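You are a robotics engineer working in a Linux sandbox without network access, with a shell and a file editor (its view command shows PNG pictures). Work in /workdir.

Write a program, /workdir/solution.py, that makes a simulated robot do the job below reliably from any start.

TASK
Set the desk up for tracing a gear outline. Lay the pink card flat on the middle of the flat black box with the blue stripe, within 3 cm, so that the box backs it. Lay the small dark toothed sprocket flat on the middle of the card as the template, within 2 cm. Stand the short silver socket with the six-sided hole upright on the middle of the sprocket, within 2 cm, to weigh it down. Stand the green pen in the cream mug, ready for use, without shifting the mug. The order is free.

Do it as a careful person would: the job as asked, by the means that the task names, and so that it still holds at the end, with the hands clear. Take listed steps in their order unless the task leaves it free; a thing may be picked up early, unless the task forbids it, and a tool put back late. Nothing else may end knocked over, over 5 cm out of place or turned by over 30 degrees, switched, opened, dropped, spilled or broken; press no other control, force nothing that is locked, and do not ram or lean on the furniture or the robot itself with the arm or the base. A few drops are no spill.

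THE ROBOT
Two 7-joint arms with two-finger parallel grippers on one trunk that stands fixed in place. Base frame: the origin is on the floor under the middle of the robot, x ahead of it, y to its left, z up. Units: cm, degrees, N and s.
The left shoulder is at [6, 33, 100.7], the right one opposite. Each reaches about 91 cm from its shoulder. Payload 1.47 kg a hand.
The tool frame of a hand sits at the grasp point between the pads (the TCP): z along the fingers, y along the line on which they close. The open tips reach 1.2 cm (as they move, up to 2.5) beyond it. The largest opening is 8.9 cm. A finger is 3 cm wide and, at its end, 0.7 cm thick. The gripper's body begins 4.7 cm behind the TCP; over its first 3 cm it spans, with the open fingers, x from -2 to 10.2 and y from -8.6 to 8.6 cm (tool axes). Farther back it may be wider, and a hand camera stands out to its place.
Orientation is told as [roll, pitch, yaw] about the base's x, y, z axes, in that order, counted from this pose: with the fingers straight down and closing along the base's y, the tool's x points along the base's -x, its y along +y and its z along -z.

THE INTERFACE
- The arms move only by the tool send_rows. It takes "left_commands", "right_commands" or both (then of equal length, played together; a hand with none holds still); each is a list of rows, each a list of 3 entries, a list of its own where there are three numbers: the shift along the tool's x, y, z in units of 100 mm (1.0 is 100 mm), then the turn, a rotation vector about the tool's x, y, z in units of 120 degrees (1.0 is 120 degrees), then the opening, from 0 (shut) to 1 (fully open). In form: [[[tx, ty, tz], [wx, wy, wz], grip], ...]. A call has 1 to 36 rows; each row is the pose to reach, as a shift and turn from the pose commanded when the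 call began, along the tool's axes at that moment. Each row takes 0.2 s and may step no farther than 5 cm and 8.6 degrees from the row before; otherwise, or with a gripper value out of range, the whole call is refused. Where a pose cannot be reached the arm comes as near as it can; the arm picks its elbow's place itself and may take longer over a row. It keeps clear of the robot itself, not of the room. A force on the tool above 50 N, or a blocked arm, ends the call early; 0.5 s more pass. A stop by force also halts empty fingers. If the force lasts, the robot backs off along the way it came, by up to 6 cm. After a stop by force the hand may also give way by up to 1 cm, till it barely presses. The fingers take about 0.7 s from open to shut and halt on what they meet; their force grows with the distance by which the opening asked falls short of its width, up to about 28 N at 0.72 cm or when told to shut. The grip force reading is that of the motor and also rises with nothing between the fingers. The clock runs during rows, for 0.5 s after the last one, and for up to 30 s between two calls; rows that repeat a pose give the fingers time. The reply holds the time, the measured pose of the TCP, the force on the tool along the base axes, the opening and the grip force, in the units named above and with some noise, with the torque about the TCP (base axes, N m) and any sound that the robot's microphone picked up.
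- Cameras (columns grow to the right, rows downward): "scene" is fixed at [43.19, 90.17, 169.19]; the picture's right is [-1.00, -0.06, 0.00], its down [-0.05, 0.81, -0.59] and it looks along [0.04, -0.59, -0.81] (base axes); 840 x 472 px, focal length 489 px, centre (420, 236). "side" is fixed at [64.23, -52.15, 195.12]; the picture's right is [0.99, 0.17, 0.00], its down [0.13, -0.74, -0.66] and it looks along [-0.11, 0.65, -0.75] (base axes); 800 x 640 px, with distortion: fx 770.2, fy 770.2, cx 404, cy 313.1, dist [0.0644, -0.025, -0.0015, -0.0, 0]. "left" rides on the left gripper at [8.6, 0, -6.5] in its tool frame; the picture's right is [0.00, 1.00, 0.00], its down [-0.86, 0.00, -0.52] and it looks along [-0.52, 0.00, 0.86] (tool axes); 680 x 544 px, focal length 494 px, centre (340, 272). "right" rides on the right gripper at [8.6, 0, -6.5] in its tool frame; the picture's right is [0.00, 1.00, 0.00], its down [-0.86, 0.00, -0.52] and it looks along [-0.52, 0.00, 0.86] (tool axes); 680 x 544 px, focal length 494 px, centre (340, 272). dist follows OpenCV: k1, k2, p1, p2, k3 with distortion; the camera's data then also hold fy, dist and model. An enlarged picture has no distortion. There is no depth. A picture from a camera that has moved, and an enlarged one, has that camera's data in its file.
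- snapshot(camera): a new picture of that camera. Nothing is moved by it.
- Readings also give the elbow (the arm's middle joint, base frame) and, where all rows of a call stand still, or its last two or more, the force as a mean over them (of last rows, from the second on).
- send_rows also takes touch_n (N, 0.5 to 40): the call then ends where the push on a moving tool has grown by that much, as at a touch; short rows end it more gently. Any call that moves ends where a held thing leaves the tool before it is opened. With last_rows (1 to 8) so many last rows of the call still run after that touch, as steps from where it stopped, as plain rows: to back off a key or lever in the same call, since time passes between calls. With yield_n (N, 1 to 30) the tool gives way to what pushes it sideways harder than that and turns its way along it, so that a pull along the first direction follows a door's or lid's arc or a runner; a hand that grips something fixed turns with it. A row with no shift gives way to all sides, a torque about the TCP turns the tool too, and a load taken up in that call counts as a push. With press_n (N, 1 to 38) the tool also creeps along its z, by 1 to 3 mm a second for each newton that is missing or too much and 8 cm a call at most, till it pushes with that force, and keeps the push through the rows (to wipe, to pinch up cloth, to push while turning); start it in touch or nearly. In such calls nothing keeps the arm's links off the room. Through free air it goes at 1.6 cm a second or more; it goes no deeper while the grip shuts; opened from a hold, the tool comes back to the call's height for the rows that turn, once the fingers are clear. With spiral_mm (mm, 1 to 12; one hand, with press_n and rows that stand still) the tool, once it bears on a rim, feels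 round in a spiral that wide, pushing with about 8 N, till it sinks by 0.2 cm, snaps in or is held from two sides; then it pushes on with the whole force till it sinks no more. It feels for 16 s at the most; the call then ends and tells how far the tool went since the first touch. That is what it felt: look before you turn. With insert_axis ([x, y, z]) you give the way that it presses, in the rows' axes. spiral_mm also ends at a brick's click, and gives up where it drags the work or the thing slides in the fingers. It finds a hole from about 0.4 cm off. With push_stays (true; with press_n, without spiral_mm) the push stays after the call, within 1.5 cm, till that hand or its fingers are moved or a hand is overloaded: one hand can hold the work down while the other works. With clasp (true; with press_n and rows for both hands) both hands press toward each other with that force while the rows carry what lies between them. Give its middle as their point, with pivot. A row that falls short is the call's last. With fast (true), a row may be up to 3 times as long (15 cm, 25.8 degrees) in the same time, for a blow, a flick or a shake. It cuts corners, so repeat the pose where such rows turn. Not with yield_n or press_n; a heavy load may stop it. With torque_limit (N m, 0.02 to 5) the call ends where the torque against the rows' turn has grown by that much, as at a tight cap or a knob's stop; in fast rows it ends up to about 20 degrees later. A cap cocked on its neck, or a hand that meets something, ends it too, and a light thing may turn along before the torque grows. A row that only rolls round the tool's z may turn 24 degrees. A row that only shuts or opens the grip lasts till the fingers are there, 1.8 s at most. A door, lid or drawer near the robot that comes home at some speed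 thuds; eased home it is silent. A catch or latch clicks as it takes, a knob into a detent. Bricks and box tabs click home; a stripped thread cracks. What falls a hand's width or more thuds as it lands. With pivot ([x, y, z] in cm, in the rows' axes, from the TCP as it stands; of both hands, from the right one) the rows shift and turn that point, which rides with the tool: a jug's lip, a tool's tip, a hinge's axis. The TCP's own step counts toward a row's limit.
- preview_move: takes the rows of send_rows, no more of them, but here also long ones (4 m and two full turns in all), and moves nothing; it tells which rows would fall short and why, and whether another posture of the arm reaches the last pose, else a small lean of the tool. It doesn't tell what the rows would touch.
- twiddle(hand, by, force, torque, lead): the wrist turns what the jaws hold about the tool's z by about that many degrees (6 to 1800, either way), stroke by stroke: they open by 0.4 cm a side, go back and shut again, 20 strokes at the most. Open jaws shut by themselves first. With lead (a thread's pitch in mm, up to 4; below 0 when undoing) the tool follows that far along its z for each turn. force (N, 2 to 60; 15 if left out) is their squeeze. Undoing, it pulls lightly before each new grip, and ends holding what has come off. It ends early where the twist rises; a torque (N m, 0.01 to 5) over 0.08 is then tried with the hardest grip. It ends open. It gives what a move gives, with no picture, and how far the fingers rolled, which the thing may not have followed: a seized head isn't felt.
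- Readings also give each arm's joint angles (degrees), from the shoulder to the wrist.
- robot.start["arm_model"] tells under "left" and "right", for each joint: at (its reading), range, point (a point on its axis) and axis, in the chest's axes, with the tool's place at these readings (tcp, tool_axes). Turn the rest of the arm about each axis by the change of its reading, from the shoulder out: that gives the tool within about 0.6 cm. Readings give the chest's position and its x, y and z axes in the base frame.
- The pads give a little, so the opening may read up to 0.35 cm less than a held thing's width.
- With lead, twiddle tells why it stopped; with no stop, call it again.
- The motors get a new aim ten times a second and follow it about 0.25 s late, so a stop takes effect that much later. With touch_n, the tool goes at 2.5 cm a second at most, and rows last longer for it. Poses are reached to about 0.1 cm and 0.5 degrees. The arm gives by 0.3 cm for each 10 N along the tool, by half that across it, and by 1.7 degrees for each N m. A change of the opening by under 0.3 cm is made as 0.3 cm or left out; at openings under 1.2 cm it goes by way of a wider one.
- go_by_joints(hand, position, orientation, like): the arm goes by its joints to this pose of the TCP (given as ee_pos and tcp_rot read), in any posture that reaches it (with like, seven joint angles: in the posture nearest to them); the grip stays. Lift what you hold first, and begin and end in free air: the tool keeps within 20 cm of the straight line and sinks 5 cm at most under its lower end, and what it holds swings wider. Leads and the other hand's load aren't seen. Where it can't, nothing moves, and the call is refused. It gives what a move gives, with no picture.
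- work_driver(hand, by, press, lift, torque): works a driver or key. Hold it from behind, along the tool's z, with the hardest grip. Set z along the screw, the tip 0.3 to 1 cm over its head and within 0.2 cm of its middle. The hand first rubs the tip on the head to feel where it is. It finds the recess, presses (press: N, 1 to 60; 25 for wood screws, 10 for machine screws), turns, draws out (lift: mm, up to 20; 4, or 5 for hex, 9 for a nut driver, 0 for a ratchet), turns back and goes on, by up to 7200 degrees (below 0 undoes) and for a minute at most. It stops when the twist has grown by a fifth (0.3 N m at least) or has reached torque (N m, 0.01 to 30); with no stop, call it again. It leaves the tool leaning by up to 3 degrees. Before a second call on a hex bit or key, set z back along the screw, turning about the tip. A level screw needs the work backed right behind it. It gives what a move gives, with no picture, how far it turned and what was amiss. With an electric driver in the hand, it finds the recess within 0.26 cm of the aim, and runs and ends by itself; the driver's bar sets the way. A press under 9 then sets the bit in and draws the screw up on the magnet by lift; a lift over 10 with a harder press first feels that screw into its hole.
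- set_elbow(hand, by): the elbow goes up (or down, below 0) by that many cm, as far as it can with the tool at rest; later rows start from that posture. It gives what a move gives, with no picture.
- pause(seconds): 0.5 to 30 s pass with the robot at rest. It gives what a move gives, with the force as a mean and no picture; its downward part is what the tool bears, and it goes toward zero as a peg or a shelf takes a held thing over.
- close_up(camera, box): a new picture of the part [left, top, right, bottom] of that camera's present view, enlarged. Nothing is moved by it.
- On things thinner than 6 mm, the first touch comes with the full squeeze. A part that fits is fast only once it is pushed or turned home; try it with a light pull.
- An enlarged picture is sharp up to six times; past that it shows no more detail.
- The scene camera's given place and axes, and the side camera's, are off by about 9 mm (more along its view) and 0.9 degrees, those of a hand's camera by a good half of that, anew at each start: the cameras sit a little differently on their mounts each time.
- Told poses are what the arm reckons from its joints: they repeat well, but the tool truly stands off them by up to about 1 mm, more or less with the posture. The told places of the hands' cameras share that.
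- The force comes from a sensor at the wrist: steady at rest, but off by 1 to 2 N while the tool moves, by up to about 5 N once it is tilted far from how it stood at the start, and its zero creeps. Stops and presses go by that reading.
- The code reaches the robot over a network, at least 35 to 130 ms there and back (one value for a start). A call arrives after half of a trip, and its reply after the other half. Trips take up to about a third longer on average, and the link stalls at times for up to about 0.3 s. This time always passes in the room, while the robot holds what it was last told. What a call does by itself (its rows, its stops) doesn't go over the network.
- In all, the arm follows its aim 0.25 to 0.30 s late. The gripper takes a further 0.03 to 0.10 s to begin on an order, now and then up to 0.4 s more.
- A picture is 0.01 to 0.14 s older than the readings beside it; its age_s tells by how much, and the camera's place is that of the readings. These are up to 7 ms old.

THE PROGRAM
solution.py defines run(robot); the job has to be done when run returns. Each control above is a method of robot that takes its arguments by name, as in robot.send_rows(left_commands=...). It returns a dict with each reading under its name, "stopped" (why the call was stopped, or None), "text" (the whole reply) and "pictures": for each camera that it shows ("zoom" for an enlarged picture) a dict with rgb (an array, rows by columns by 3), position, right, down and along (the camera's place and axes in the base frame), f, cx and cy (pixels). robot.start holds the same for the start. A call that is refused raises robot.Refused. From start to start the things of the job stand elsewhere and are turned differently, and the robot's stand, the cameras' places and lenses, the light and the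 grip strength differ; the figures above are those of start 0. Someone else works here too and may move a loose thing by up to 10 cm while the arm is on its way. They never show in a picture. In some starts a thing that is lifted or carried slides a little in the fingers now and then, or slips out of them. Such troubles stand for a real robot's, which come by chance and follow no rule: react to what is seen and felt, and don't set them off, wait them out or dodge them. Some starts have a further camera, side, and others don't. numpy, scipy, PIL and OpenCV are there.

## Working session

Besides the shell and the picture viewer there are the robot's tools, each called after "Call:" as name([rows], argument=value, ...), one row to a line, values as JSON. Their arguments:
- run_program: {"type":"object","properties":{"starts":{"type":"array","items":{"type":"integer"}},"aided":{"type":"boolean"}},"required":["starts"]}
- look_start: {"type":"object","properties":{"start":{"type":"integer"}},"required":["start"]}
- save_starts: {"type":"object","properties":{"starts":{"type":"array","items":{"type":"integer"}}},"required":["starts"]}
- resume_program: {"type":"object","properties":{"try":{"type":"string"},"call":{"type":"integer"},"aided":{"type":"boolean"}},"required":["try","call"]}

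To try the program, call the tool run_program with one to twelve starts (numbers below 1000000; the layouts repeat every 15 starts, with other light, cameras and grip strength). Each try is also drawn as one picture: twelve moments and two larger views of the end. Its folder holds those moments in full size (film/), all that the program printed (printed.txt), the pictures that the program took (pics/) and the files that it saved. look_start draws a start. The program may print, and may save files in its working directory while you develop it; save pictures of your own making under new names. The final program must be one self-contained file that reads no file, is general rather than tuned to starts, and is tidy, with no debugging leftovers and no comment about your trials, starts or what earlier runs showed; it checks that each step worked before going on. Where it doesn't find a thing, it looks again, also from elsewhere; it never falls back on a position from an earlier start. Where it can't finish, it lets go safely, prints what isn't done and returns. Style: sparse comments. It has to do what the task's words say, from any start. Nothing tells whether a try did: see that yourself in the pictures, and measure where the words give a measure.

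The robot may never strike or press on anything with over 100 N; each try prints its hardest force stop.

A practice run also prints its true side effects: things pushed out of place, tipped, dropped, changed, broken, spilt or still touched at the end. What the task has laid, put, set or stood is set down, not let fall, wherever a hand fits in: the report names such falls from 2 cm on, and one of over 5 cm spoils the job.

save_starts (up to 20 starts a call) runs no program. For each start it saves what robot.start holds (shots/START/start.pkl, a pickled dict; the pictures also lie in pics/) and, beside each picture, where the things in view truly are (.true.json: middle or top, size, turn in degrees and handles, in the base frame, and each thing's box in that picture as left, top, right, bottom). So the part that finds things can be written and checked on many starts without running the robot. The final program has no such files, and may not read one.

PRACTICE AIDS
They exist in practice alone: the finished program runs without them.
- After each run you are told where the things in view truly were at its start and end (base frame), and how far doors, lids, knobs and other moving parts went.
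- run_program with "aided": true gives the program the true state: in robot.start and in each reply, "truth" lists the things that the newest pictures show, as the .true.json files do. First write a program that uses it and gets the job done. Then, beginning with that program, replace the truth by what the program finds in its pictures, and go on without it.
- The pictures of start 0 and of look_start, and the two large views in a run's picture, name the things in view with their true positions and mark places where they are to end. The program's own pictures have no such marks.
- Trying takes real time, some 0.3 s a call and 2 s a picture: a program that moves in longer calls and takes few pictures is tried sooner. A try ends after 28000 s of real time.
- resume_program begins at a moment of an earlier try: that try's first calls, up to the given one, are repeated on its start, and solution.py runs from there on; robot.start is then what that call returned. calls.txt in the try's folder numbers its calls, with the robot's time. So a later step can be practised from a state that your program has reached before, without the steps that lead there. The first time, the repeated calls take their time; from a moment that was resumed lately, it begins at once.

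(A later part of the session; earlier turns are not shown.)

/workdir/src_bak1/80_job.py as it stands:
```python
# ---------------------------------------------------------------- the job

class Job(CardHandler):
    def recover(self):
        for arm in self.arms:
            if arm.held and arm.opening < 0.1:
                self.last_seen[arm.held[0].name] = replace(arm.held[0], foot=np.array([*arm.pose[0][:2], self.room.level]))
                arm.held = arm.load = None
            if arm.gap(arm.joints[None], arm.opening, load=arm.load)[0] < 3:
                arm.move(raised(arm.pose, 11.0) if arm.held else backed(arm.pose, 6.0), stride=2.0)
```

```bash
cd /workdir && ls && wc -l src/*.py && cat src/00_head.py src/10_model.py
```

```text
data.py
dev.sh
ds.py
ed.py
ev.py
ev2.py
exp
fake.py
lg.sh
mont.py
ov.py
pc.py
pics
runs
shots
solution.py
src
src_bak1
start0
summ.py
t1.py
t2.py
t3.py
t4.py
t5.py
util.py
v
  141 src/00_head.py
  160 src/10_model.py
  262 src/20_arm.py
  174 src/30_camera.py
  240 src/40_find.py
  156 src/50_look.py
  192 src/60_work.py
  168 src/70_card.py
  139 src/80_job.py
 1632 total
"""Set a desk up for tracing a gear: card on box, sprocket on card, socket on sprocket, pen in mug.

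Lengths are in cm and angles in degrees, in the robot's base frame unless said otherwise.
"""
import heapq
import itertools
from collections import Counter
from dataclasses import dataclass, replace

import cv2
import numpy as np
from scipy import ndimage, optimize
from scipy.spatial import cKDTree
from scipy.spatial.transform import Rotation

X, Y, Z = np.eye(3)
FINGERS_DOWN = np.diag([-1.0, 1.0, -1.0])
FULL_OPENING = 8.87
CAMERA_MOUNT = np.array([8.6, 0.0, -6.5])
CAMERA_SLANT = 31.0

# Length (along the thing's yaw), width and height. The pen's yaw points at its tip.
SIZES = {
    "box": (30.0, 14.0, 4.0),
    "card": (12.7, 7.6, 0.2),
    "sprocket": (7.3, 7.3, 0.6),
    "socket": (4.2, 4.2, 3.6),
    "pen": (14.2, 1.0, 1.0),
    "mug": (7.8, 7.8, 9.5),
}
ROUND = ("sprocket", "socket", "mug")


class Setback(Exception):
    """A step did not work; it may be tried again."""


# ---------------------------------------------------------------- geometry

def turn(axis, degrees):
    return Rotation.from_rotvec(np.radians(degrees) * np.asarray(axis, float)).as_matrix()


def aim(heading, lean=0.0, roll=0.0):
    """Tool axes: fingers down, leaning towards the heading, the camera on the far side from it."""
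    return turn(Z, heading) @ turn(Y, -lean) @ FINGERS_DOWN @ turn(Z, roll)


def along(degrees):
    angle = np.radians(degrees)
    return np.stack([np.cos(angle), np.sin(angle), np.zeros_like(angle)], -1)


def bearing(vector):
    return float(np.degrees(np.arctan2(vector[1], vector[0])))


def wrap(degrees, period=360.0):
    return (degrees + period / 2) % period - period / 2


def norm(vectors):
    return np.linalg.norm(vectors, axis=-1)


def apart(a, b):
    return float(norm(a[:2] - b[:2]))


def angle_between(axes, other):
    return float(np.degrees(Rotation.from_matrix(axes.T @ other).magnitude()))


def between(start, end, stride, swing):
    """Poses from just after start up to end, at most stride cm and swing degrees apart."""
    (p, axes), (q, end_axes) = start, end
    spin = Rotation.from_matrix(axes.T @ end_axes).as_rotvec(degrees=True)
    count = max(1, int(np.ceil(max(norm(q - p) / stride, norm(spin) / swing))))
    return [(p + (q - p) * t, axes @ turn(spin, t)) for t in np.arange(1, count + 1) / count]


def box_distance(offsets, half):
    beyond = np.abs(offsets) - half
    return norm(np.maximum(beyond, 0)) + np.minimum(beyond.max(-1), 0)


@dataclass
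class Thing:
    name: str
    foot: np.ndarray
    yaw: float = 0.0
    score: float = 1.0

    @property
    def size(self):
        return np.array(SIZES[self.name])

    @property
    def top(self):
        return self.foot + Z * self.size[2]

    @property
    def middle(self):
        return self.foot + Z * self.size[2] / 2

    def place(self, local):
        return self.foot + np.asarray(local, float) @ turn(Z, self.yaw).T

    def local(self, points):
        return (points - self.foot) @ turn(Z, self.yaw)

    def outline(self, grow=0.0, count=32):
        half = self.size[:2] / 2 + grow
        ring = along(np.arange(count) * 360.0 / count)
        if self.name not in ROUND:
            ring /= np.abs(ring).max(1, keepdims=True)
        return self.place(ring * [*half, 0.0])

    def covers(self, points, grow=0.0):
        level = points * [1, 1, 0] + Z * self.middle[2]
        return self.distance(level) <= grow if grow >= 0 else \
            box_distance(self.local(points)[..., :2], self.size[:2] / 2) <= grow

    def distance(self, points):
        offsets, half = self.local(points) - Z * self.size[2] / 2, self.size / 2
        if self.name not in ROUND:
            return box_distance(offsets, half)
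        return box_distance(np.stack([norm(offsets[..., :2]), offsets[..., 2]], -1), half[1:])

    def spheres(self):
        """Rows of x, y, z and radius that roughly fill the thing."""
        length, width, height = self.size
        if self.name == "socket":
            return np.array([[*self.middle, 2.3]])
        if self.name == "pen":
            points = self.place(np.outer(np.linspace(-0.47, 0.47, 7), X * length))
        else:
            points = self.outline(-height / 2, 16)
        return np.column_stack([points + Z * height / 2, np.full(len(points), height / 2)])


# ---------------------------------------------------------------- the robot's shape and kinematics

def tip_reach(opening):
    return float(np.interp(opening, [0, 1.8, 3.6, 5.3, 7.1, 8.9], [2.55, 2.58, 2.5, 2.3, 1.9, 1.27]))


def finger_spheres(opening):
    reach, pad = tip_reach(opening), opening / 2
    return np.array([[x, side * (pad + out), reach - back, radius]
                     for side in (1, -1) for x in (-1.05, 0, 1.05)
                     for out, back, radius in ((0.35, 0.45, 0.45), (0.7, 1.9, 0.65))])


def hand_spheres(opening):
    reach, pad = tip_reach(opening), opening / 2
    elbow_y, elbow_z = (np.interp(opening, [0, 2.7, 8.9], v) for v in ([4.4, 5.5, 7.7], [-4.4, -4.8, -6.8]))
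    paired = [[0, pad + 0.9, reach - 3.9, 1.3], [0, (pad + elbow_y) / 2 + 0.4, (reach + elbow_z) / 2 - 2.2, 1.0],
              [0, elbow_y, elbow_z, 1.0], [0, 2.6, -7.0, 3.0], [0, 1.8, -12.0, 3.8]]
    single = [[-4.2, 0, -9.4, 2.0], [-4.2, 0, -11.2, 2.0], [9.5, 0, -8.2, 2.2], [6.0, 0, -11.0, 1.3],
              [0, 0, -17.0, 4.6], [0, 0, -21.5, 4.3], [0, 0, -26.0, 4.3]]
    return np.vstack([paired, np.array(paired) * [1, -1, 1, 1], single])


def carried(spheres, tcp, axes):
    """Spheres given in the tool frame, placed for each of several tool poses."""
    centres = tcp[:, None] + np.einsum("nij,sj->nsi", axes, spheres[:, :3])
    return np.concatenate([centres, np.broadcast_to(spheres[:, 3:], (*centres.shape[:2], 1))], -1)


def held_spheres(thing, pose):
    spheres = thing.spheres()
    return np.column_stack([(spheres[:, :3] - pose[0]) @ pose[1], spheres[:, 3]])


def sphere_gap(a, b):
    return (norm(a[..., :, None, :3] - b[..., None, :, :3]) - a[..., :, None, 3] - b[..., None, :, 3]).min((-1, -2))


def trunk_distance(points):
    """Distance to the plate that carries the arms and to the mast on it."""
    plate = box_distance(points - [2.0, 0.0, 37.0], np.array([15.5, 47.0, 37.0]))
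    return np.minimum(plate, norm(points[..., :2] - [-10.0, 0.0]) - 3.0)


class Chain:
    def __init__(self, start, side):
        model = start["arm_model"][side]
        origin, chest = np.array(start["chest position"]), np.array(start["chest axes"])
        self.zero = np.array(model["at"])
        self.points = origin + np.array(model["point"]) @ chest
        self.axes = np.array(model["axis"]) @ chest
        self.axes /= norm(self.axes)[:, None]
        self.tcp = origin + np.array(model["tcp"]) @ chest
        self.tool = Rotation.from_matrix((np.array(model["tool_axes"]) @ chest).T).as_matrix()
        self.low, self.high = np.array(model["range"]).T + [[4.0], [-4.0]]
        # Neither stretched straight nor folded on itself.
        self.low[3], self.high[3], self.high[5] = 34.0, 166.0, 150.0
        self.shoulder = self.points[0]
        self.column = np.array([[*self.shoulder - Z * drop, radius]
                                for drop, radius in ((0, 9.5), (8, 7.0), (15, 6.0), (22, 6.5))])

    def forward(self, joints):
        joints = np.atleast_2d(joints)
        spin, shift = np.tile(np.eye(3), (len(joints), 1, 1)), np.zeros((len(joints), 3))
        points, axes = np.empty((2, len(joints), 7, 3))
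        for i, angle in enumerate(np.radians(joints - self.zero).T[:, :, None, None]):
            points[:, i], axes[:, i] = spin @ self.points[i] + shift, spin @ self.axes[i]
            cross = np.cross(np.eye(3), self.axes[i])
            spin = spin @ (np.eye(3) + np.sin(angle) * cross + (1 - np.cos(angle)) * (cross @ cross))
            shift = points[:, i] - spin @ self.points[i]
        return spin @ self.tcp + shift, spin @ self.tool, points, axes

    def solve(self, joints, tcp, tool, rounds=8):
        """Least-motion postures near the given ones that reach the poses, and which of them do."""
        joints, miss = np.array(joints, float), np.zeros(len(joints))
        live = np.arange(len(joints))
        for _ in range(rounds):
            at, facing, points, axes = self.forward(joints[live])
            twist = Rotation.from_matrix(tool[live] @ facing.transpose(0, 2, 1), ).as_rotvec()
            error = np.hstack([tcp[live] - at, 20 * twist])
            miss[live] = norm(error)
            slopes = np.concatenate([np.cross(axes, at[:, None] - points), 20 * axes], -1)
            stiff = slopes.transpose(0, 2, 1) @ slopes + np.eye(6) * (0.5 + miss[live, None, None])
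            step = np.degrees(slopes @ np.linalg.solve(stiff, error[..., None]))[..., 0]
            joints[live] += step * np.minimum(1, 25 / (np.abs(step).max(1, keepdims=True) + 1e-9))
            joints[:, 1::2] = np.clip(joints[:, 1::2], self.low[1::2], self.high[1::2])
            live = live[miss[live] > 0.03]
            if not len(live):
                break
        return joints, miss < 0.06

    def seeds(self, tcp, tool):
        """Elbow-up postures from which to search for each pose: (poses, seeds, 7)."""
        wrist = tcp - 24 * tool[:, :, 2] - self.shoulder
        swing = np.degrees(np.arctan2(wrist[:, 1], wrist[:, 0])) * self.axes[0, 2]
        far = norm(wrist[:, :2])
        seeds = []
        for swivel, roll in itertools.product((-35, 0, 35), (-80, 0, 80)):
            seed = np.zeros((len(tcp), 7))
            seed[:, 0] = swing - swivel * self.axes[0, 2]
            seed[:, 1] = np.interp(far, [15, 70], [-15, 60]) + abs(swivel) / 2
            seed[:, 2:6] = swivel, 0, roll, 70
            seed[:, 3] = np.interp(far, [15, 70], [140, 55])
            facing, axes = self.forward(seed)[1::2]
            twist = Rotation.from_matrix(tool @ facing.transpose(0, 2, 1)).as_quat()
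            seed[:, 6] = wrap(2 * np.degrees(np.arctan2((twist[:, :3] * axes[:, 6]).sum(1), twist[:, 3])))
            seeds.append(seed)
        return np.stack(seeds, 1)

    def links(self, points, axes, tcp, tool):
        """Spheres on the upper arm (4), forearm (4) and wrist (4)."""
        shoulder, upper, elbow, wrist = (points[:, i] for i in (0, 2, 3, 4))
        back = axes[:, 4] * np.sign(((elbow - wrist) * axes[:, 4]).sum(1, keepdims=True))
        centres = [shoulder + (upper - shoulder) * t for t in (0.35, 0.65, 0.95)] + [elbow]
        centres += [wrist + back * d for d in (31, 23, 16, 9)]
        centres += [wrist + axes[:, 5] * 4, wrist - axes[:, 5] * 4, wrist, (wrist + tcp - 24.7 * tool[:, :, 2]) / 2]
        radii = np.array([8.0, 6.5, 6.0, 9.0, 7.0, 5.5, 5.5, 6.5, 4.3, 4.3, 4.5, 4.5])
        centres = np.stack(centres, 1)
        return np.concatenate([centres, np.broadcast_to(radii[:, None], (*centres.shape[:2], 1))], -1)


class Room:
    """What the arms must keep off. Until it is surveyed, all the space over a desk counts as taken."""

    def __init__(self):
        self.level, self.front, self.back, self.ends = 104.0, 22.0, 80.0, (-75.0, 68.0)
        self.heights = self.clutter = None
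        self.things = {}
        self.pen_in_mug = False

    def distance(self, points, skip=()):
        x, y, z = np.moveaxis(points, -1, 0)
        gaps = [self.back - x, y - self.ends[0], self.ends[1] - y]
        # Cupboards and shelves hang on the wall above the desk.
        for depth, height in ((13.0, 121.0), (28.0, 147.0)):
            gaps.append(self._corner(self.back - depth - x, height - z))
        if "desk" not in skip:
            gaps.append(self._corner(self.front - x, z - self.level))
        if self.clutter is None:
            gaps.append(self._corner(52.0 - x, z - 116.0))
        else:
            gaps.append(self.clutter.query(points, distance_upper_bound=16.0)[0] - 0.5)
        for name, thing in self.things.items():
            if name not in skip:
                gaps.append(thing.distance(points))
        if "mug" in self.things and "mug" not in skip:
            mug = self.things["mug"]
            gaps.append(norm(points - mug.place([5.2, 0, 5.5])) - 3.0)
            if self.pen_in_mug:
                gaps.append(norm(points - mug.top) - 7.5)
        return np.min(gaps, 0)

    @staticmethod
    def _corner(a, b):
        return np.hypot(np.maximum(a, 0), np.maximum(b, 0)) + np.minimum(np.maximum(a, b), 0)

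    def gap(self, spheres, skip=()):
        return (self.distance(spheres[..., :3], skip) - spheres[..., 3]).min(-1)
```

```bash
cd /workdir && cat src/20_arm.py
```

```text
# ---------------------------------------------------------------- moving

JOINT_WEIGHTS = np.array([1.0, 1.0, 0.8, 0.8, 0.6, 0.6, 0.3])


@dataclass
class Approach:
    """Tool poses from free air to where the work is done."""
    poses: list
    opening: float
    touches: tuple = ()
    load: np.ndarray = None
    cost: float = 0.0
    tag: object = None
    joints: np.ndarray = None


class Arm:
    def __init__(self, robot, side, readings, room):
        self.robot, self.side, self.readings, self.room = robot, side, readings, room
        self.chain = Chain(robot.start, side)
        self.sign = 1 if side == "left" else -1
        self.other = None
        self.grip = min(1.0, self.opening / FULL_OPENING)
        self.commanded = self.pose
        self.held = self.load = None
        self.held_width = 0.0
        self.random = np.random.default_rng(0)

    @property
    def pose(self):
        facing = Rotation.from_euler("xyz", self.readings[f"{self.side}_tcp_rot"], degrees=True)
        return np.array(self.readings[f"{self.side}_ee_pos"]), facing.as_matrix() @ FINGERS_DOWN

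    @property
    def joints(self):
        return np.array(self.readings[f"{self.side}_joint angles"])

    @property
    def opening(self):
        return self.readings[f"{self.side}_opening"]

    @property
    def resting(self):
        return np.array([30.0 * self.sign * self.chain.axes[0, 2], -40, 0, 100, 0, 105, 0])

    @property
    def parked(self):
        return np.abs(self.joints - self.resting).max() < 8

    def spheres(self, joints=None):
        tcp, tool, points, axes = self.chain.forward(self.joints if joints is None else joints)
        hand = np.vstack([hand_spheres(FULL_OPENING), finger_spheres(self.opening)])
        return np.vstack([self.chain.column, self.chain.links(points, axes, tcp, tool)[0],
                          carried(hand, tcp, tool)[0]])

    def hand_gap(self, tcp, tool, opening, touches=(), load=None):
        tips = finger_spheres(opening) if load is None else np.vstack([finger_spheres(opening), load])
        return np.minimum(self.room.gap(carried(hand_spheres(opening), tcp, tool), touches[:1]),
                          self.room.gap(carried(tips, tcp, tool), touches) + 0.5)

    def gap(self, joints, opening, touches=(), load=None, other=None):
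        """Clearance of whole postures from the room and from the robot itself."""
        tcp, tool, points, axes = self.chain.forward(joints)
        links = self.chain.links(points, axes, tcp, tool)
        hand = carried(np.vstack([hand_spheres(opening), [0, 0, 0, opening / 2 + 2]]), tcp, tool)
        whole = np.concatenate([links, hand], 1)
        return np.min([
            self.hand_gap(tcp, tool, opening, touches, load),
            self.room.gap(links),
            (trunk_distance(whole[..., :3]) - whole[..., 3]).min(1),
            sphere_gap(whole[:, 5:], self.chain.column),
            sphere_gap(hand, links[:, :6]) + 1.0,
            sphere_gap(whole, self.other.spheres(other)) - 1.0,
        ], 0)

    def rank(self, approaches, near=None):
        """The approaches that this arm can follow, each with its best posture, cheapest first."""
        near = self.joints if near is None else near
        usable = []
        for one in approaches:
            tcp, tool = (np.array(part) for part in zip(*one.poses))
            reachable = norm(tcp - 24.7 * tool[:, :, 2] - self.chain.shoulder).max() < 72.5
            if reachable and self.hand_gap(tcp, tool, one.opening, one.touches, one.load).min() > 0.4:
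                usable.append(one)
        if not usable:
            return []
        tcp, tool = (np.array([[pose[i] for pose in one.poses] for one in usable]) for i in (0, 1))
        seeds = self.chain.seeds(tcp[:, -1], tool[:, -1])
        seeds = np.concatenate([seeds, np.tile(near, (len(usable), 1, 1))], 1)
        owner = np.repeat(np.arange(len(usable)), seeds.shape[1])
        joints, good = self.chain.solve(seeds.reshape(-1, 7), tcp[owner, -1], tool[owner, -1], 30)
        joints, track = wrap(joints), []
        for k in reversed(range(tcp.shape[1])):
            moved, reached = self.chain.solve(joints, tcp[owner, k], tool[owner, k], 10)
            good &= reached & (np.abs(moved - joints).max(1) < 50)
            joints = moved
            track.append(joints)
        track = np.stack(track, 1)
        margin = np.minimum(track - self.chain.low, self.chain.high - track).min(1)
        good &= margin.min(1) > 0.5
        ranked = []
        for index in np.unique(owner[good]):
            one, rows = usable[index], np.flatnonzero(good & (owner == index))
            gap = self.gap(track[rows].reshape(-1, 7), one.opening, one.touches, one.load, self.other.resting)
            gap = gap.reshape(len(rows), -1).min(1)
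            elbow = self.chain.forward(joints[rows])[2][:, 3, 2] - self.chain.shoulder[2]
            cost = (one.cost + 12 * np.exp(-gap / 1.3) + 4 * np.exp(-margin[rows] / 8).sum(1)
                    + np.maximum(0, 16 - elbow) / 6 + norm((joints[rows] - near) * JOINT_WEIGHTS) / 60)
            cost[gap < 0.4] = np.inf
            if np.isfinite(cost.min()):
                ranked.append(replace(one, cost=float(cost.min()), joints=joints[rows[cost.argmin()]]))
        return sorted(ranked, key=lambda one: one.cost)

    def route(self, goal, opening):
        """Postures joined by clear straight lines in joint space, found on a lazily checked roadmap."""
        start = self.joints
        end_gaps = self.gap(np.array([start, goal]), opening, load=self.load)

        def clear(joints):
            needed = np.full(len(joints), 3.0)
            for end, gap in zip((start, goal), end_gaps):
                needed = np.minimum(needed, gap - 0.4 + norm((joints - end) * JOINT_WEIGHTS) / 12)
            fine = self.gap(joints, opening, load=self.load) >= needed
            if self.load is not None:
                ends = self.chain.forward(np.array([start, goal]))[0]
                tcp = self.chain.forward(joints)[0]
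                fine &= (tcp[:, 0] > min(self.room.front + 4, ends[:, 0].min() - 0.5))
            return fine

        def passable(a, b):
            count = 2 + int(norm((b - a) * JOINT_WEIGHTS) / 1.5)
            return clear(np.linspace(a, b, count)).all()

        if passable(start, goal):
            return [goal]
        for spread in (12.0, 25.0, 45.0):
            nodes = start + (goal - start) * self.random.random((240, 1))
            nodes += self.random.normal(0, 1, nodes.shape) * spread * self.random.random((240, 1))
            nodes = np.clip(nodes, self.chain.low, self.chain.high)
            nodes = np.vstack([start, goal, nodes[clear(nodes)][:120]])
            lengths = norm((nodes[:, None] - nodes) * JOINT_WEIGHTS) + 15
            queue, parent, checks = [(0.0, 0.0, 0, 0)], {}, 0
            while queue and 1 not in parent and checks < 900:
                _, so_far, node, before = heapq.heappop(queue)
                if node in parent:
                    continue
                checks += 1
                if node == 0 or passable(nodes[before], nodes[node]):
                    parent[node] = before
                    for nxt in set(range(len(nodes))) - set(parent):
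                        total = so_far + lengths[node, nxt]
                        heapq.heappush(queue, (total + 1.5 * lengths[nxt, 1] * (nxt != 1), total, nxt, node))
            if 1 in parent:
                path = [1]
                while parent[path[0]]:
                    path.insert(0, parent[path[0]])
                return list(nodes[path])
        raise Setback(f"no clear way for the {self.side} arm")

    def travel(self, goal):
        if np.abs(goal - self.joints).max() < 0.5:
            return
        for waypoint in self.route(goal, self.opening):
            self._hop(waypoint)

    def park(self):
        if not self.parked:
            self.travel(self.resting)

    def go(self, approach):
        self.other.park()
        self.travel(approach.joints)

    def _hop(self, goal):
        """Go by the joints, in steps small enough for the arm to take the straight way."""
        start = self.joints
        way, tools = self.chain.forward(np.linspace(start, goal, 9))[:2]
        size = np.abs((goal - start) * JOINT_WEIGHTS).max()
        sag = min(way[0, 2], way[-1, 2]) - way[:, 2].min()
        if size < 60 and sag < 2.5 and norm(way - np.linspace(way[0], way[-1], 9)).max() < 9:
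            facing = Rotation.from_matrix(tools[-1] @ FINGERS_DOWN).as_euler("xyz", degrees=True)
            try:
                reply = self.robot.go_by_joints(hand=self.side, position=way[-1].tolist(),
                                                orientation=facing.tolist(), like=goal.tolist())
            except self.robot.Refused as refusal:
                if size < 10:
                    raise Setback(f"the {self.side} arm refused a move: {refusal}")
            else:
                stopped = self._heed(reply, (way[-1], tools[-1]))
                if stopped:
                    raise Setback(f"the {self.side} arm was stopped: {stopped}")
                return
        self._hop((start + goal) / 2)
        self._hop(goal)

    def _heed(self, reply, target):
        self.readings.update(reply)
        tcp, tool = self.pose
        arrived = norm(tcp - target[0]) < 0.25 and angle_between(tool, target[1]) < 1.0
        self.commanded = target if arrived and not reply["stopped"] else (tcp, tool)
        slipped = self.opening < max(0.55 * self.held_width, self.held_width - 0.8)
        if self.held_width and (slipped or "left the tool" in (reply["stopped"] or "")):
            self.held_width = 0.0
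            raise Setback(f"the {self.held[0].name} slipped")
        return reply["stopped"]

    def play(self, rows, **options):
        """Play rows of (position, axes, grip); returns why they were stopped, if they were."""
        for first in range(0, len(rows), 36):
            batch = rows[first:first + 36]
            origin, frame = self.commanded
            commands = [[(frame.T @ (tcp - origin) / 10).tolist(),
                         (Rotation.from_matrix(frame.T @ tool).as_rotvec(degrees=True) / 120).tolist(),
                         float(grip)] for tcp, tool, grip in batch]
            try:
                reply = self.robot.send_rows(**{f"{self.side}_commands": commands}, **options)
            except self.robot.Refused as refusal:
                raise Setback(f"the {self.side} arm refused a move: {refusal}")
            self.grip = batch[-1][2]
            stopped = self._heed(reply, batch[-1][:2])
            if stopped:
                return stopped
        return None

    def rows(self, poses, stride=3.0, swing=6.0, opening=None):
        steps = [step for a, b in zip([self.commanded, *poses], poses) for step in between(a, b, stride, swing)]
        last = self.grip if opening is None else min(1.0, opening / FULL_OPENING)
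        return [(*step, grip) for step, grip in zip(steps, np.linspace(self.grip, last, len(steps) + 1)[1:])]

    def move(self, *poses, stride=3.0, opening=None):
        stopped = self.play(self.rows(poses, stride, opening=opening))
        if stopped:
            raise Setback(f"the {self.side} arm was stopped: {stopped}")
        if norm(self.pose[0] - poses[-1][0]) > 0.7:
            raise Setback(f"the {self.side} arm fell short")

    def feel(self, pose, force=2.5, stride=0.4):
        """Go slowly towards the pose; returns whether something was touched on the way."""
        stopped = self.play(self.rows([pose], stride, 2.0), touch_n=force)
        if stopped and "force" not in stopped:
            raise Setback(f"the {self.side} arm was stopped: {stopped}")
        return bool(stopped)

    def set_opening(self, opening):
        grip = min(1.0, opening / FULL_OPENING)
        if abs(grip - self.grip) > 0.01:
            self.play([(*self.commanded, grip)])

    def shut(self):
        self.play([(*self.commanded, 0.0)])
        self.play([(*self.commanded, 0.0)] * 2)

    def take(self, thing, grip):
        self.held, self.load, self.held_width = (thing, grip), held_spheres(thing, grip), self.opening

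    def release(self, opening, steps=6):
        self.held, self.load, self.held_width = None, None, 0.0
        grips = np.linspace(self.opening + 0.4, opening, steps) / FULL_OPENING
        self.play([(*self.commanded, min(grip, 1.0)) for grip in grips])
```

```bash
cd /workdir && cat src/60_work.py
```

```text
# ---------------------------------------------------------------- picking and placing

# Width between the pads, opening on the way in, and height of the fingertips above the thing's foot.
GRIPS = {"pen": (1.1, 3.6, 0.06), "sprocket": (7.2, FULL_OPENING, 0.06), "socket": (4.2, 7.1, 0.7)}
LEANS = {"pen": (0, 10, 20), "sprocket": (0, -8, 8, -15, 15, -22), "socket": (0, -10, 10, -20, 20, -30, -40, -50)}
PEN_GRIP = 4.6
HOVER = 10.0


def tips_on(point, heading, lean, opening):
    """The tool pose whose fingertips come down on the point's level, with the point between their lowest parts."""
    tool, side = aim(heading, lean), 1.0 if lean >= 0 else -1.0
    corner = point - side * along(heading) * np.interp(abs(lean), [0, 12, 45], [1.5, 0.6, 0.0])
    return corner - tool @ [1.5 * side, 0, tip_reach(opening)], tool


def moved_with(pose, before, after):
    """The tool pose that keeps its place on a thing that went from before to after."""
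    spin = turn(Z, after.yaw - before.yaw)
    return after.foot + spin @ (pose[0] - before.foot), spin @ pose[1]


class Handler(Lookout):
    """Takes things from above and sets them down."""

    def beneath(self, point):
        return ("desk", *(name for name in STACK if name in self.things and self.things[name].covers(point)))

    def reach(self, arm, approaches):
        """Go to the beginning of the best of the approaches; returns its poses."""
        for approach in arm.rank(approaches):
            arm.go(approach)
            return approach.poses
        raise Setback(f"the {arm.side} arm has no way to set its load down")

    def bring(self, arm, name, approaches_to):
        """Bring the load before the named thing; returns the poses that lead on to it as it now stands."""
        for _ in range(4):
            target = self.find(name)
            poses = self.reach(arm, approaches_to(target))
            seen = self.watch(arm, name, 0.4)
            if seen and apart(seen.foot, target.foot) < 1.5:
                return [(tcp + seen.foot - target.foot, tool) for tcp, tool in poses]
        raise Setback(f"the {name} could not be kept in view")

    def grasps(self, thing, lean):
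        width, opening, clearance = GRIPS[thing.name]
        if thing.name == "pen":
            holds = [(thing.place(-PEN_GRIP * X), thing.yaw)]
        elif thing.name == "sprocket":
            # Two teeth face each other squarely when a tooth or a notch points along the heading.
            holds = [(thing.foot + along(heading) * 0.44 * (-1) ** k * (lean != 0), heading)
                     for k in range(26) for heading in [thing.yaw + k * 180 / 13]]
        else:
            holds = [(thing.foot, heading) for heading in np.arange(0, 360, 15.0)]
        poses = [tips_on(point + Z * clearance, heading, lean, width) for point, heading in holds]
        return [Approach([backed(pose, HOVER), backed(pose, 4.0), pose], opening,
                         (thing.name, *self.beneath(thing.foot)), cost=abs(lean) / 8) for pose in poses]

    def settings(self, thing, grip, foot):
        """Ways to set a thing, held in this pose, down as it stood before."""
        load, touches = held_spheres(thing, grip), (thing.name, *self.beneath(foot))
        poses = [moved_with(grip, thing, replace(thing, foot=foot, yaw=yaw)) for yaw in np.arange(0, 360, 15.0)]
        return [Approach([backed(pose, 14.0), backed(pose, 7.0), raised(pose, 1.0), pose], GRIPS[thing.name][1],
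                         touches, load) for pose in poses]

    def insertions(self, pen, grip, mug):
        """Ways to lower the pen, held in this pose, tip first into the mug."""
        load, tip = held_spheres(pen, grip), pen.place([pen.size[0] / 2, 0, 0.5])

        def pose(tip_at, heading, slant):
            spin = turn(Z, heading + 180) @ turn(Y, 90 - slant) @ turn(Z, -pen.yaw)
            return tip_at + spin @ (grip[0] - tip), spin @ grip[1]

        approaches = []
        for heading, slant in itertools.product(range(0, 360, 15), (0, 12)):
            inside = pose(mug.foot + Z * 0.7, heading, slant)
            # Pitched down on the way, so that the fingers do not hide the mug.
            aside = pose(mug.top + Z * 3.5 - along(heading) * 17.0, heading, 44 - angle_between(grip[1], aim(pen.yaw)))
            approaches.append(Approach([aside, raised(inside, mug.size[2] + 2.0), raised(inside, 5.0), inside],
                                       GRIPS["pen"][1], ("pen", "mug", "desk"), load, (12 - slant) / 12))
        return approaches

    def plan_grasp(self, thing, sequel):
        """The arm and grasp from which one of the sequel's approaches can best follow, or None."""
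        plans = []
        for lean in LEANS[thing.name]:
            if plans and min(plan[0] for plan in plans) < abs(lean) / 8 + 9:
                break
            for arm in self.arms:
                for grasp in arm.rank(self.grasps(thing, lean))[:1]:
                    for after in arm.rank(sequel(grasp.poses[-1]), grasp.joints)[:1]:
                        plans.append((grasp.cost + after.cost, arm, grasp))
        return min(plans, key=lambda plan: plan[0])[1:] if plans else None

    def grasp(self, arm, approach, thing):
        """Take the thing by the planned approach, following it if it lies a little differently."""
        name, (width, opening, clearance) = thing.name, GRIPS[thing.name]
        arm.go(approach)
        arm.set_opening(opening)
        pose = approach.poses[-1]
        for distance in (HOVER, 4.0):
            arm.move(backed(pose, distance))
            seen = self.watch(arm, name)
            if not seen:
                raise Setback(f"the {name} is no longer where it was")
            turned = wrap(seen.yaw - thing.yaw, SEARCH[name][3]) * (name != "socket")
            if apart(seen.foot, thing.foot) > 1.5 or abs(turned) > 15:
                raise Setback(f"the {name} has moved")
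            seen = replace(seen, yaw=thing.yaw + turned)
            pose, thing = moved_with(pose, thing, seen), seen
        if name == "socket":
            arm.move(backed(pose, 3.6))
            if arm.feel(pose, 4.0, 0.5):
                raise Setback("the fingers met something on the way to the socket")
        else:
            # The fingertips advance as they shut: feel the surface, then rise by that much.
            rise = clearance + (tip_reach(width) - tip_reach(opening)) * -pose[1][2, 2]
            arm.move(raised(pose, thing.size[2] + 0.4 - rise), stride=1.5)
            if arm.feel(raised(pose, -rise - 0.6), stride=0.2):
                felt = arm.pose[0][2] + rise - pose[0][2]
                if felt > 0.4:
                    raise Setback(f"the fingers came down on the {name}")
                pose, thing = raised(pose, felt), replace(thing, foot=thing.foot + Z * felt)
            arm.move(pose)
        arm.shut()
        if abs(arm.opening - width + 0.1) > 0.5:
            arm.set_opening(opening)
            raise Setback(f"the fingers did not close on the {name}")
        del self.things[name]
        self.fallen.discard(name)
        arm.take(thing, pose)
        arm.move(raised(pose, 1.0), stride=0.5)
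        arm.move(backed(raised(pose, 1.0), 6.0), stride=2.0)

    def set_down(self, arm, poses):
        thing, grip = arm.held
        hover, half_way, above, pose = poses
        arm.move(half_way, raised(pose, 4.0), stride=2.0)
        if not (arm.feel(above) or arm.feel(raised(pose, -0.8), stride=0.15)):
            raise Setback(f"nothing took the {thing.name}'s weight")
        if arm.pose[0][2] > pose[0][2] + 2.0:
            raise Setback(f"the {thing.name} met something on its way down")
        spin = pose[1] @ grip[1].T
        self.note(replace(thing, foot=pose[0] + spin @ (thing.foot - grip[0]), yaw=thing.yaw + bearing(spin[:, 0])))
        arm.release(GRIPS[thing.name][1])
        arm.move(above, half_way, hover, stride=2.0)
        self.watch(arm, thing.name)

    def set_aside(self, thing):
        """Move a thing to a free place that both hands reach."""
        middle = np.array([self.room.front + 20, 0.0])
        for foot in self.free_spots(middle, (thing.name,), thing.size[0] / 2 + 3.5)[:90:6]:
            plan = apart(foot, thing.foot) > 6 and self.plan_grasp(thing, lambda grip: self.settings(thing, grip, foot))
            if plan:
                self.grasp(*plan, thing)
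                return self.set_down(plan[0], self.reach(plan[0], self.settings(*plan[0].held, foot)))
        raise Setback(f"the {thing.name} is out of reach")

    def stack(self, name, onto):
        below, thing = self.find(onto), self.find(name)
        plan = self.plan_grasp(thing, lambda grip: self.settings(thing, grip, below.top))
        if not plan:
            return self.set_aside(thing)
        arm = plan[0]
        self.grasp(*plan, thing)
        self.set_down(arm, self.bring(arm, onto, lambda below: self.settings(*arm.held, below.top)))

    def stand_pen(self):
        pen, mug = self.find("pen"), self.find("mug")
        plan = self.plan_grasp(pen, lambda grip: self.insertions(pen, grip, mug))
        if not plan:
            return self.set_aside(pen)
        arm = plan[0]
        self.grasp(*plan, pen)
        aside, above, _, inside = self.bring(arm, "mug", lambda mug: self.insertions(*arm.held, mug))
        arm.move(above, stride=2.0)
        if arm.feel(raised(inside, 1.5), 2.5, 0.5):
            raise Setback("the pen met something on its way into the mug")
        arm.feel(raised(inside, -1.2), 1.5, 0.15)
        arm.release(3.0)
        self.room.pen_in_mug = True
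        self.last_seen["pen"] = replace(pen, foot=self.things["mug"].foot)
        arm.move(raised(inside, 6.0), stride=1.0)
        arm.move(above, aside)
        self.check_pen(self.photograph(arm))

    def check_pen(self, picture):
        mug = self.sight(picture, "mug", 0.4)
        self.room.pen_in_mug = bool(mug) and green_within_rim(picture, mug) > 0.3
```

```bash
cd /workdir && cat src/70_card.py src/80_job.py
```

```text
# ---------------------------------------------------------------- the card

# How far inside the desk's edge the card's middle stays while the rest overhangs.
LEDGE = 1.1
CARD_OPENING = 3.6


class CardHandler(Handler):
    """Slides the card over the desk's front edge, takes it there by its faces and lays it down."""

    def slide_route(self, card, goal):
        """Places for the card's middle on a clear way to the goal, or None."""
        def clear(a, b):
            steps = np.linspace(a, b, 2 + int(apart(a, b)))[:, None] - card.foot + card.outline() + Z * 0.3
            gaps = self.room.distance(steps, ("desk", "card")).min(1)
            return gaps.min() > min(1.2, gaps[0] - 0.1)

        if clear(card.foot, goal):
            return [goal]
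        corners = [np.array([x, y, goal[2]]) for x in np.arange(goal[0] + 2, card.foot[0] + 8, 3.0)
                   for y in np.arange(min(goal[1], card.foot[1]) - 18, max(goal[1], card.foot[1]) + 18, 3.0)]
        corners.sort(key=lambda corner: apart(card.foot, corner) + apart(corner, goal))
        return next(([corner, goal] for corner in corners if clear(card.foot, corner) and clear(corner, goal)), None)

    def slides(self, card, route, offset):
        """Ways to press on the card, that far from its middle, and draw it along the route."""
        places = [card.foot] + [a + (b - a) * t for a, b in zip([card.foot, *route], route)
                                for t in np.linspace(0, 1, 2 + int(apart(a, b) / 5))[1:]]
        approaches = []
        for heading, lean in itertools.product(range(0, 360, 15), (0, -15)):
            poses = [tips_on(place + offset + Z * card.size[2], heading, lean, CARD_OPENING) for place in places]
            cost = abs(wrap(heading - card.yaw + 90, 180)) / 30 + abs(lean) / 4
            approaches.append(Approach([backed(poses[0], HOVER), *poses, backed(poses[-1], HOVER)], CARD_OPENING,
                                       ("card", *self.beneath(card.foot)), cost=cost))
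        return approaches

    def slide(self, arm, approach, card):
        arm.go(approach)
        arm.set_opening(CARD_OPENING)
        seen = self.watch(arm, "card")
        if not seen or apart(seen.foot, card.foot) > 1.0:
            raise Setback("the card is no longer where it was")
        first, *rest = [(tcp + seen.foot - card.foot, tool) for tcp, tool in approach.poses[1:-1]]
        rest[-1] = approach.poses[-2]
        arm.move(raised(first, 0.8))
        if not arm.feel(raised(first, -0.6), stride=0.2):
            raise Setback("the card was not felt")
        drop = arm.commanded[0][2] - first[0][2]
        rows = [(*arm.commanded, arm.grip)] * 4 + arm.rows([raised(pose, drop) for pose in rest], 0.6)
        stopped = arm.play(rows + rows[-1:] * 2, press_n=4.0)
        self.fallen.discard("card")
        self.note(replace(seen, foot=seen.foot + (arm.pose[0] - first[0]) * [1, 1, 0]))
        arm.move(raised(arm.commanded, 1.0), stride=0.5)
        arm.move(backed(arm.commanded, HOVER - 1))
        self.watch(arm, "card")
        if stopped:
            raise Setback(f"the card's slide was stopped: {stopped}")

    def edge_pinches(self, card):
        """Ways to take the card by its faces where it overhangs the desk's front edge."""
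        ray = card.foot - np.outer(np.arange(0, 8, 0.05), X)
        rim = ray[card.covers(ray)][-1]
        approaches = []
        for heading, roll in itertools.product(range(-60, 61, 10), (90, -90)):
            depth = min(self.room.front - 0.55 - 1.5 * abs(np.sin(np.radians(heading))), rim[0] + 1.8)
            tool = aim(heading, 90, roll)
            pose = np.array([depth, rim[1], rim[2] + 0.2]) - tool[:, 2] * tip_reach(0), tool
            approaches.append(Approach([backed(pose, 6.0), pose, raised(pose, 7.0)], CARD_OPENING, ("card",),
                                       cost=abs(heading) / 12))
        return approaches

    def layings(self, card, grip, foot, yaw):
        """Ways to bring the card, held in this pose, down at the foot with its far edge first."""
        load, touches, approaches = held_spheres(card, grip), ("card", *self.beneath(foot)), []
        for spin, share, pitch in itertools.product(np.arange(0, 360, 15.0), (0.0, 0.5), (26, 32, 38)):
            laid = replace(card, foot=foot, yaw=yaw + spin)
            tcp, tool = moved_with(grip, card, laid)
            heading, inward = bearing(tool[:, 2]), bearing(foot - tcp - tool[:, 2] * tip_reach(0))
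            skew = share * wrap(inward - heading)
            downhill = along(heading + skew)
            tilt = np.degrees(np.arcsin(np.sin(np.radians(pitch)) / np.cos(np.radians(skew))))
            corners = laid.outline(count=8)
            hinge, tip = corners[(corners @ downhill).argmax()], turn(np.cross(Z, downhill), tilt)
            # The far edge creeps on a little as the card is let down.
            pose = hinge + tip @ (tcp - hinge) - 0.8 * along(inward), tip @ tool
            steep = turn(np.cross(Z, along(heading)), 50) @ tool
            cost = 3 * abs(np.sin(np.radians(spin))) + (tip @ (foot - hinge))[2] + abs(pitch - 32) / 6
            approaches.append(Approach([(foot - 17 * steep[:, 2], steep), raised(pose, 3.5), pose], CARD_OPENING,
                                       touches, load, cost))
        return approaches

    def lay_down(self, arm, poses):
        """Rest the card's far edge, then let its near edge down on the lower finger and draw that away."""
        card, grip = arm.held
        hover, above, pose = poses
        foot = hover[0] + 17 * hover[1][:, 2]
        arm.move(above, stride=2.0)
        if not arm.feel(raised(pose, 0.8), 1.5):
            arm.feel(raised(pose, -0.8), 1.5, 0.15)
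        if arm.pose[0][2] > pose[0][2] + 2.5:
            raise Setback("the card met something on its way down")
        tcp, tool = arm.commanded

        def room_below(opening):
            spheres = carried(np.vstack([finger_spheres(opening), hand_spheres(opening)]), tcp[None], tool[None])
            return self.room.gap(spheres, ("card",))[0]

        opening = next((wide for wide in np.arange(FULL_OPENING, 2.0, -0.3) if room_below(wide) > 0.3), 2.0)
        arm.release(opening, 12)
        self.last_seen["card"] = replace(card, foot=foot)
        low = tcp - Z * np.clip(room_below(opening) - 0.4, 0.0, 2.0)
        back = along(bearing(tool[:, 2])) * 3.5
        arm.move((low, tool), (low - back, tool), stride=0.5)
        arm.move(backed((low - back, tool), 3.0), hover)
        self.watch(arm, "card")

    def plan_pinch(self, card, box):
        plans = []
        for arm in self.arms:
            for pinch in arm.rank(self.edge_pinches(card))[:2]:
                for laying in arm.rank(self.layings(card, pinch.poses[1], box.top, box.yaw), pinch.joints)[:1]:
                    plans.append((pinch.cost + laying.cost, arm, pinch))
        return min(plans, key=lambda plan: plan[0], default=None)

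    def slide_to_edge(self, card, box):
        plans = []
        for aside in (0, 6, -6, 12, -12, 18, -18, 24, -24, 32, -32, 40, -40):
            if plans and min(plan[0] for plan in plans) < abs(aside) / 3 + 24:
                break
            goal = np.array([self.room.front + LEDGE, card.foot[1] + aside, card.foot[2]])
            route = self.slide_route(card, goal)
            pinch = route and self.plan_pinch(replace(card, foot=goal), box)
            if pinch:
                if apart(card.foot, goal) > 9:
                    route[-1] = goal + 1.5 * X
                found = self.best(self.slides(card, route, 1.6 * X))
                if found:
                    plans.append((pinch[0] + found[1].cost + abs(aside) / 3 + 3 * len(route), *found))
        if not plans:
            raise Setback("there is no way to slide the card to the desk's edge")
        self.slide(*min(plans, key=lambda plan: plan[0])[1:], card)

    def lay_card(self):
        box, card = self.find("box"), self.find("card")
        if box.covers(card.foot):
            found = self.best(self.slides(card, [box.top], np.zeros(3)))
            if not found:
                raise Setback("the card is out of reach")
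            return self.slide(*found, card)
        plan = card.foot[0] < self.room.front + LEDGE + 0.5 and self.plan_pinch(card, box)
        if not plan:
            return self.slide_to_edge(card, box)
        _, arm, pinch = plan
        _, grip, lifted = pinch.poses
        arm.set_opening(CARD_OPENING)
        arm.go(pinch)
        if arm.feel(grip, 4.0, 0.5):
            raise Setback("the fingers met something on the way to the card")
        arm.shut()
        del self.things["card"]
        if not 0.1 < arm.opening < 0.5:
            arm.set_opening(CARD_OPENING)
            raise Setback("the fingers did not close on the card")
        arm.take(card, grip)
        arm.move(lifted, stride=1.5)
        self.lay_down(arm, self.bring(arm, "box", lambda box: self.layings(card, grip, box.top, box.yaw)))


# ---------------------------------------------------------------- the job

# How far each middle may lie from the one below it: three quarters of what the job allows.
LEEWAY = {"card": 2.25, "sprocket": 1.5, "socket": 1.5}
BELOW = dict(zip(STACK[1:], STACK))
WORDING = {
    "survey": "the desk could not be surveyed",
    "pen": "the pen does not stand in the mug",
    "card": "the card does not lie on the middle of the box",
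    "sprocket": "the sprocket does not lie on the middle of the card",
    "socket": "the socket does not stand on the middle of the sprocket",
    "check": "the result could not be checked",
}
MOST_TURNS, MOST_SETBACKS = 24, 8


class Job(CardHandler):
    def __init__(self, robot):
        super().__init__(robot)
        self.checked = False

    def in_place(self, name):
        thing, below = self.things.get(name), self.things.get(BELOW[name])
        return bool(thing and below) and name not in self.fallen and apart(thing.foot, below.foot) < LEEWAY[name]

    def undone(self):
        if not self.calibration:
            return list(WORDING)[:-1]
        stack = list(itertools.dropwhile(self.in_place, BELOW))
        return ["pen"] * (not self.room.pen_in_mug) + stack or ["check"] * (not self.checked)

    def hindrance(self, name):
        """The topmost thing that lies on the named one or where it is to go."""
        thing, below = self.things[name], self.things[BELOW[name]]
        places = thing, replace(thing, foot=below.top, yaw=below.yaw)
        others = [self.things[other] for other in ("pen", *STACK[:STACK.index(name):-1]) if other in self.things]
        return next((other for other in others
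                     if any(place.covers(np.vstack([other.outline(), other.foot]), 0.3).any() for place in places)), None)

    def advance(self, step, tries):
        """Do the next piece of work towards the step."""
        self.checked = False
        if step == "survey":
            return self.survey(np.array([-2.0, 3.0, 1.0]) * (tries % 3))
        if step == "check":
            return self.check()
        if step == "pen":
            if "pen" not in self.things:
                self.check_pen(self.view(self.find("mug").top))
            return self.room.pen_in_mug or self.stand_pen()
        for name in STACK[:STACK.index(step) + 1]:
            if name not in self.things:
                return self.search(name)
        hindrance = self.hindrance(step)
        if hindrance:
            return self.set_aside(hindrance)
        return self.lay_card() if step == "card" else self.stack(step, BELOW[step])

    def check(self):
        self.check_pen(self.view(self.find("mug").top))
        picture = self.view(self.things["box"].top, 36.0)
        for name in STACK:
            if not self.sight(picture, name):
                del self.things[name]
        self.checked = True

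    def recover(self):
        """After a setback: empty hands, in free air."""
        for arm in self.arms:
            if arm.held and not arm.held_width:
                self.note_slip(arm)
            if arm.gap(arm.joints[None], arm.opening, load=arm.load)[0] < 3:
                arm.move(raised(arm.pose, 11.0) if arm.held else backed(arm.pose, 6.0), stride=2.0)
            if arm.held:
                self.put_down(arm)

    def note_slip(self, arm):
        thing, grip = arm.held
        arm.shut()
        if arm.opening > 0.12:
            return arm.take(thing, grip)
        tcp, tool = arm.pose
        spot = tcp + tool @ grip[1].T @ (thing.foot - grip[0])
        self.last_seen[thing.name] = replace(thing, foot=np.array([*spot[:2], self.room.level]))
        self.fallen.add(thing.name)
        arm.release(1.5, 1)

    def put_down(self, arm):
        """Put what the hand holds on a free place nearby."""
        thing, grip = arm.held
        for foot in self.free_spots(arm.pose[0], room_needed=thing.size[0] / 2 + 2.5)[:150:6]:
            ways = self.layings(thing, grip, foot, 90.0) if thing.name == "card" else self.settings(thing, grip, foot)
            for approach in arm.rank(ways)[:1]:
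                arm.go(approach)
                return (self.lay_down if thing.name == "card" else self.set_down)(arm, approach.poses)
        raise Setback(f"there is no place to put the {thing.name} down")

    def let_go(self, arm):
        """The last resort: lower the load where it is, until it rests on something."""
        arm.held_width = 0.0
        arm.feel(raised(arm.pose, self.room.level - arm.pose[0][2]))
        arm.release(min(FULL_OPENING, arm.opening + 2.5))
        arm.move(backed(arm.pose, 8.0), stride=1.5)

    def attempt(self, action, *arguments):
        try:
            action(*arguments)
        except Setback as setback:
            print(f"Setback: {setback}")
            return False
        return True

    def settle(self):
        if not any(self.attempt(self.recover) for _ in range(3)):
            for arm in self.arms:
                if arm.held:
                    self.attempt(self.let_go, arm)

    def work(self):
        turns, setbacks = Counter(), Counter()
        while True:
            undone = self.undone()
            ready = [step for step in undone if BELOW.get(step) not in undone and (self.calibration or step == "survey")
                     and turns[step] < MOST_TURNS and setbacks[step] < MOST_SETBACKS]
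            if not ready:
                break
            step = min(ready, key=lambda step: setbacks[step] // 3)
            if not self.attempt(self.advance, step, turns[step]):
                setbacks[step] += 1
                self.settle()
            turns[step] += 1
        for arm in sorted(self.arms, key=lambda arm: arm.parked):
            self.attempt(arm.park)
        return undone


def run(robot):
    undone = Job(robot).work()
    print("Not done: " + "; ".join(WORDING[step] for step in undone) + "." if undone else "The desk is set up.")
```

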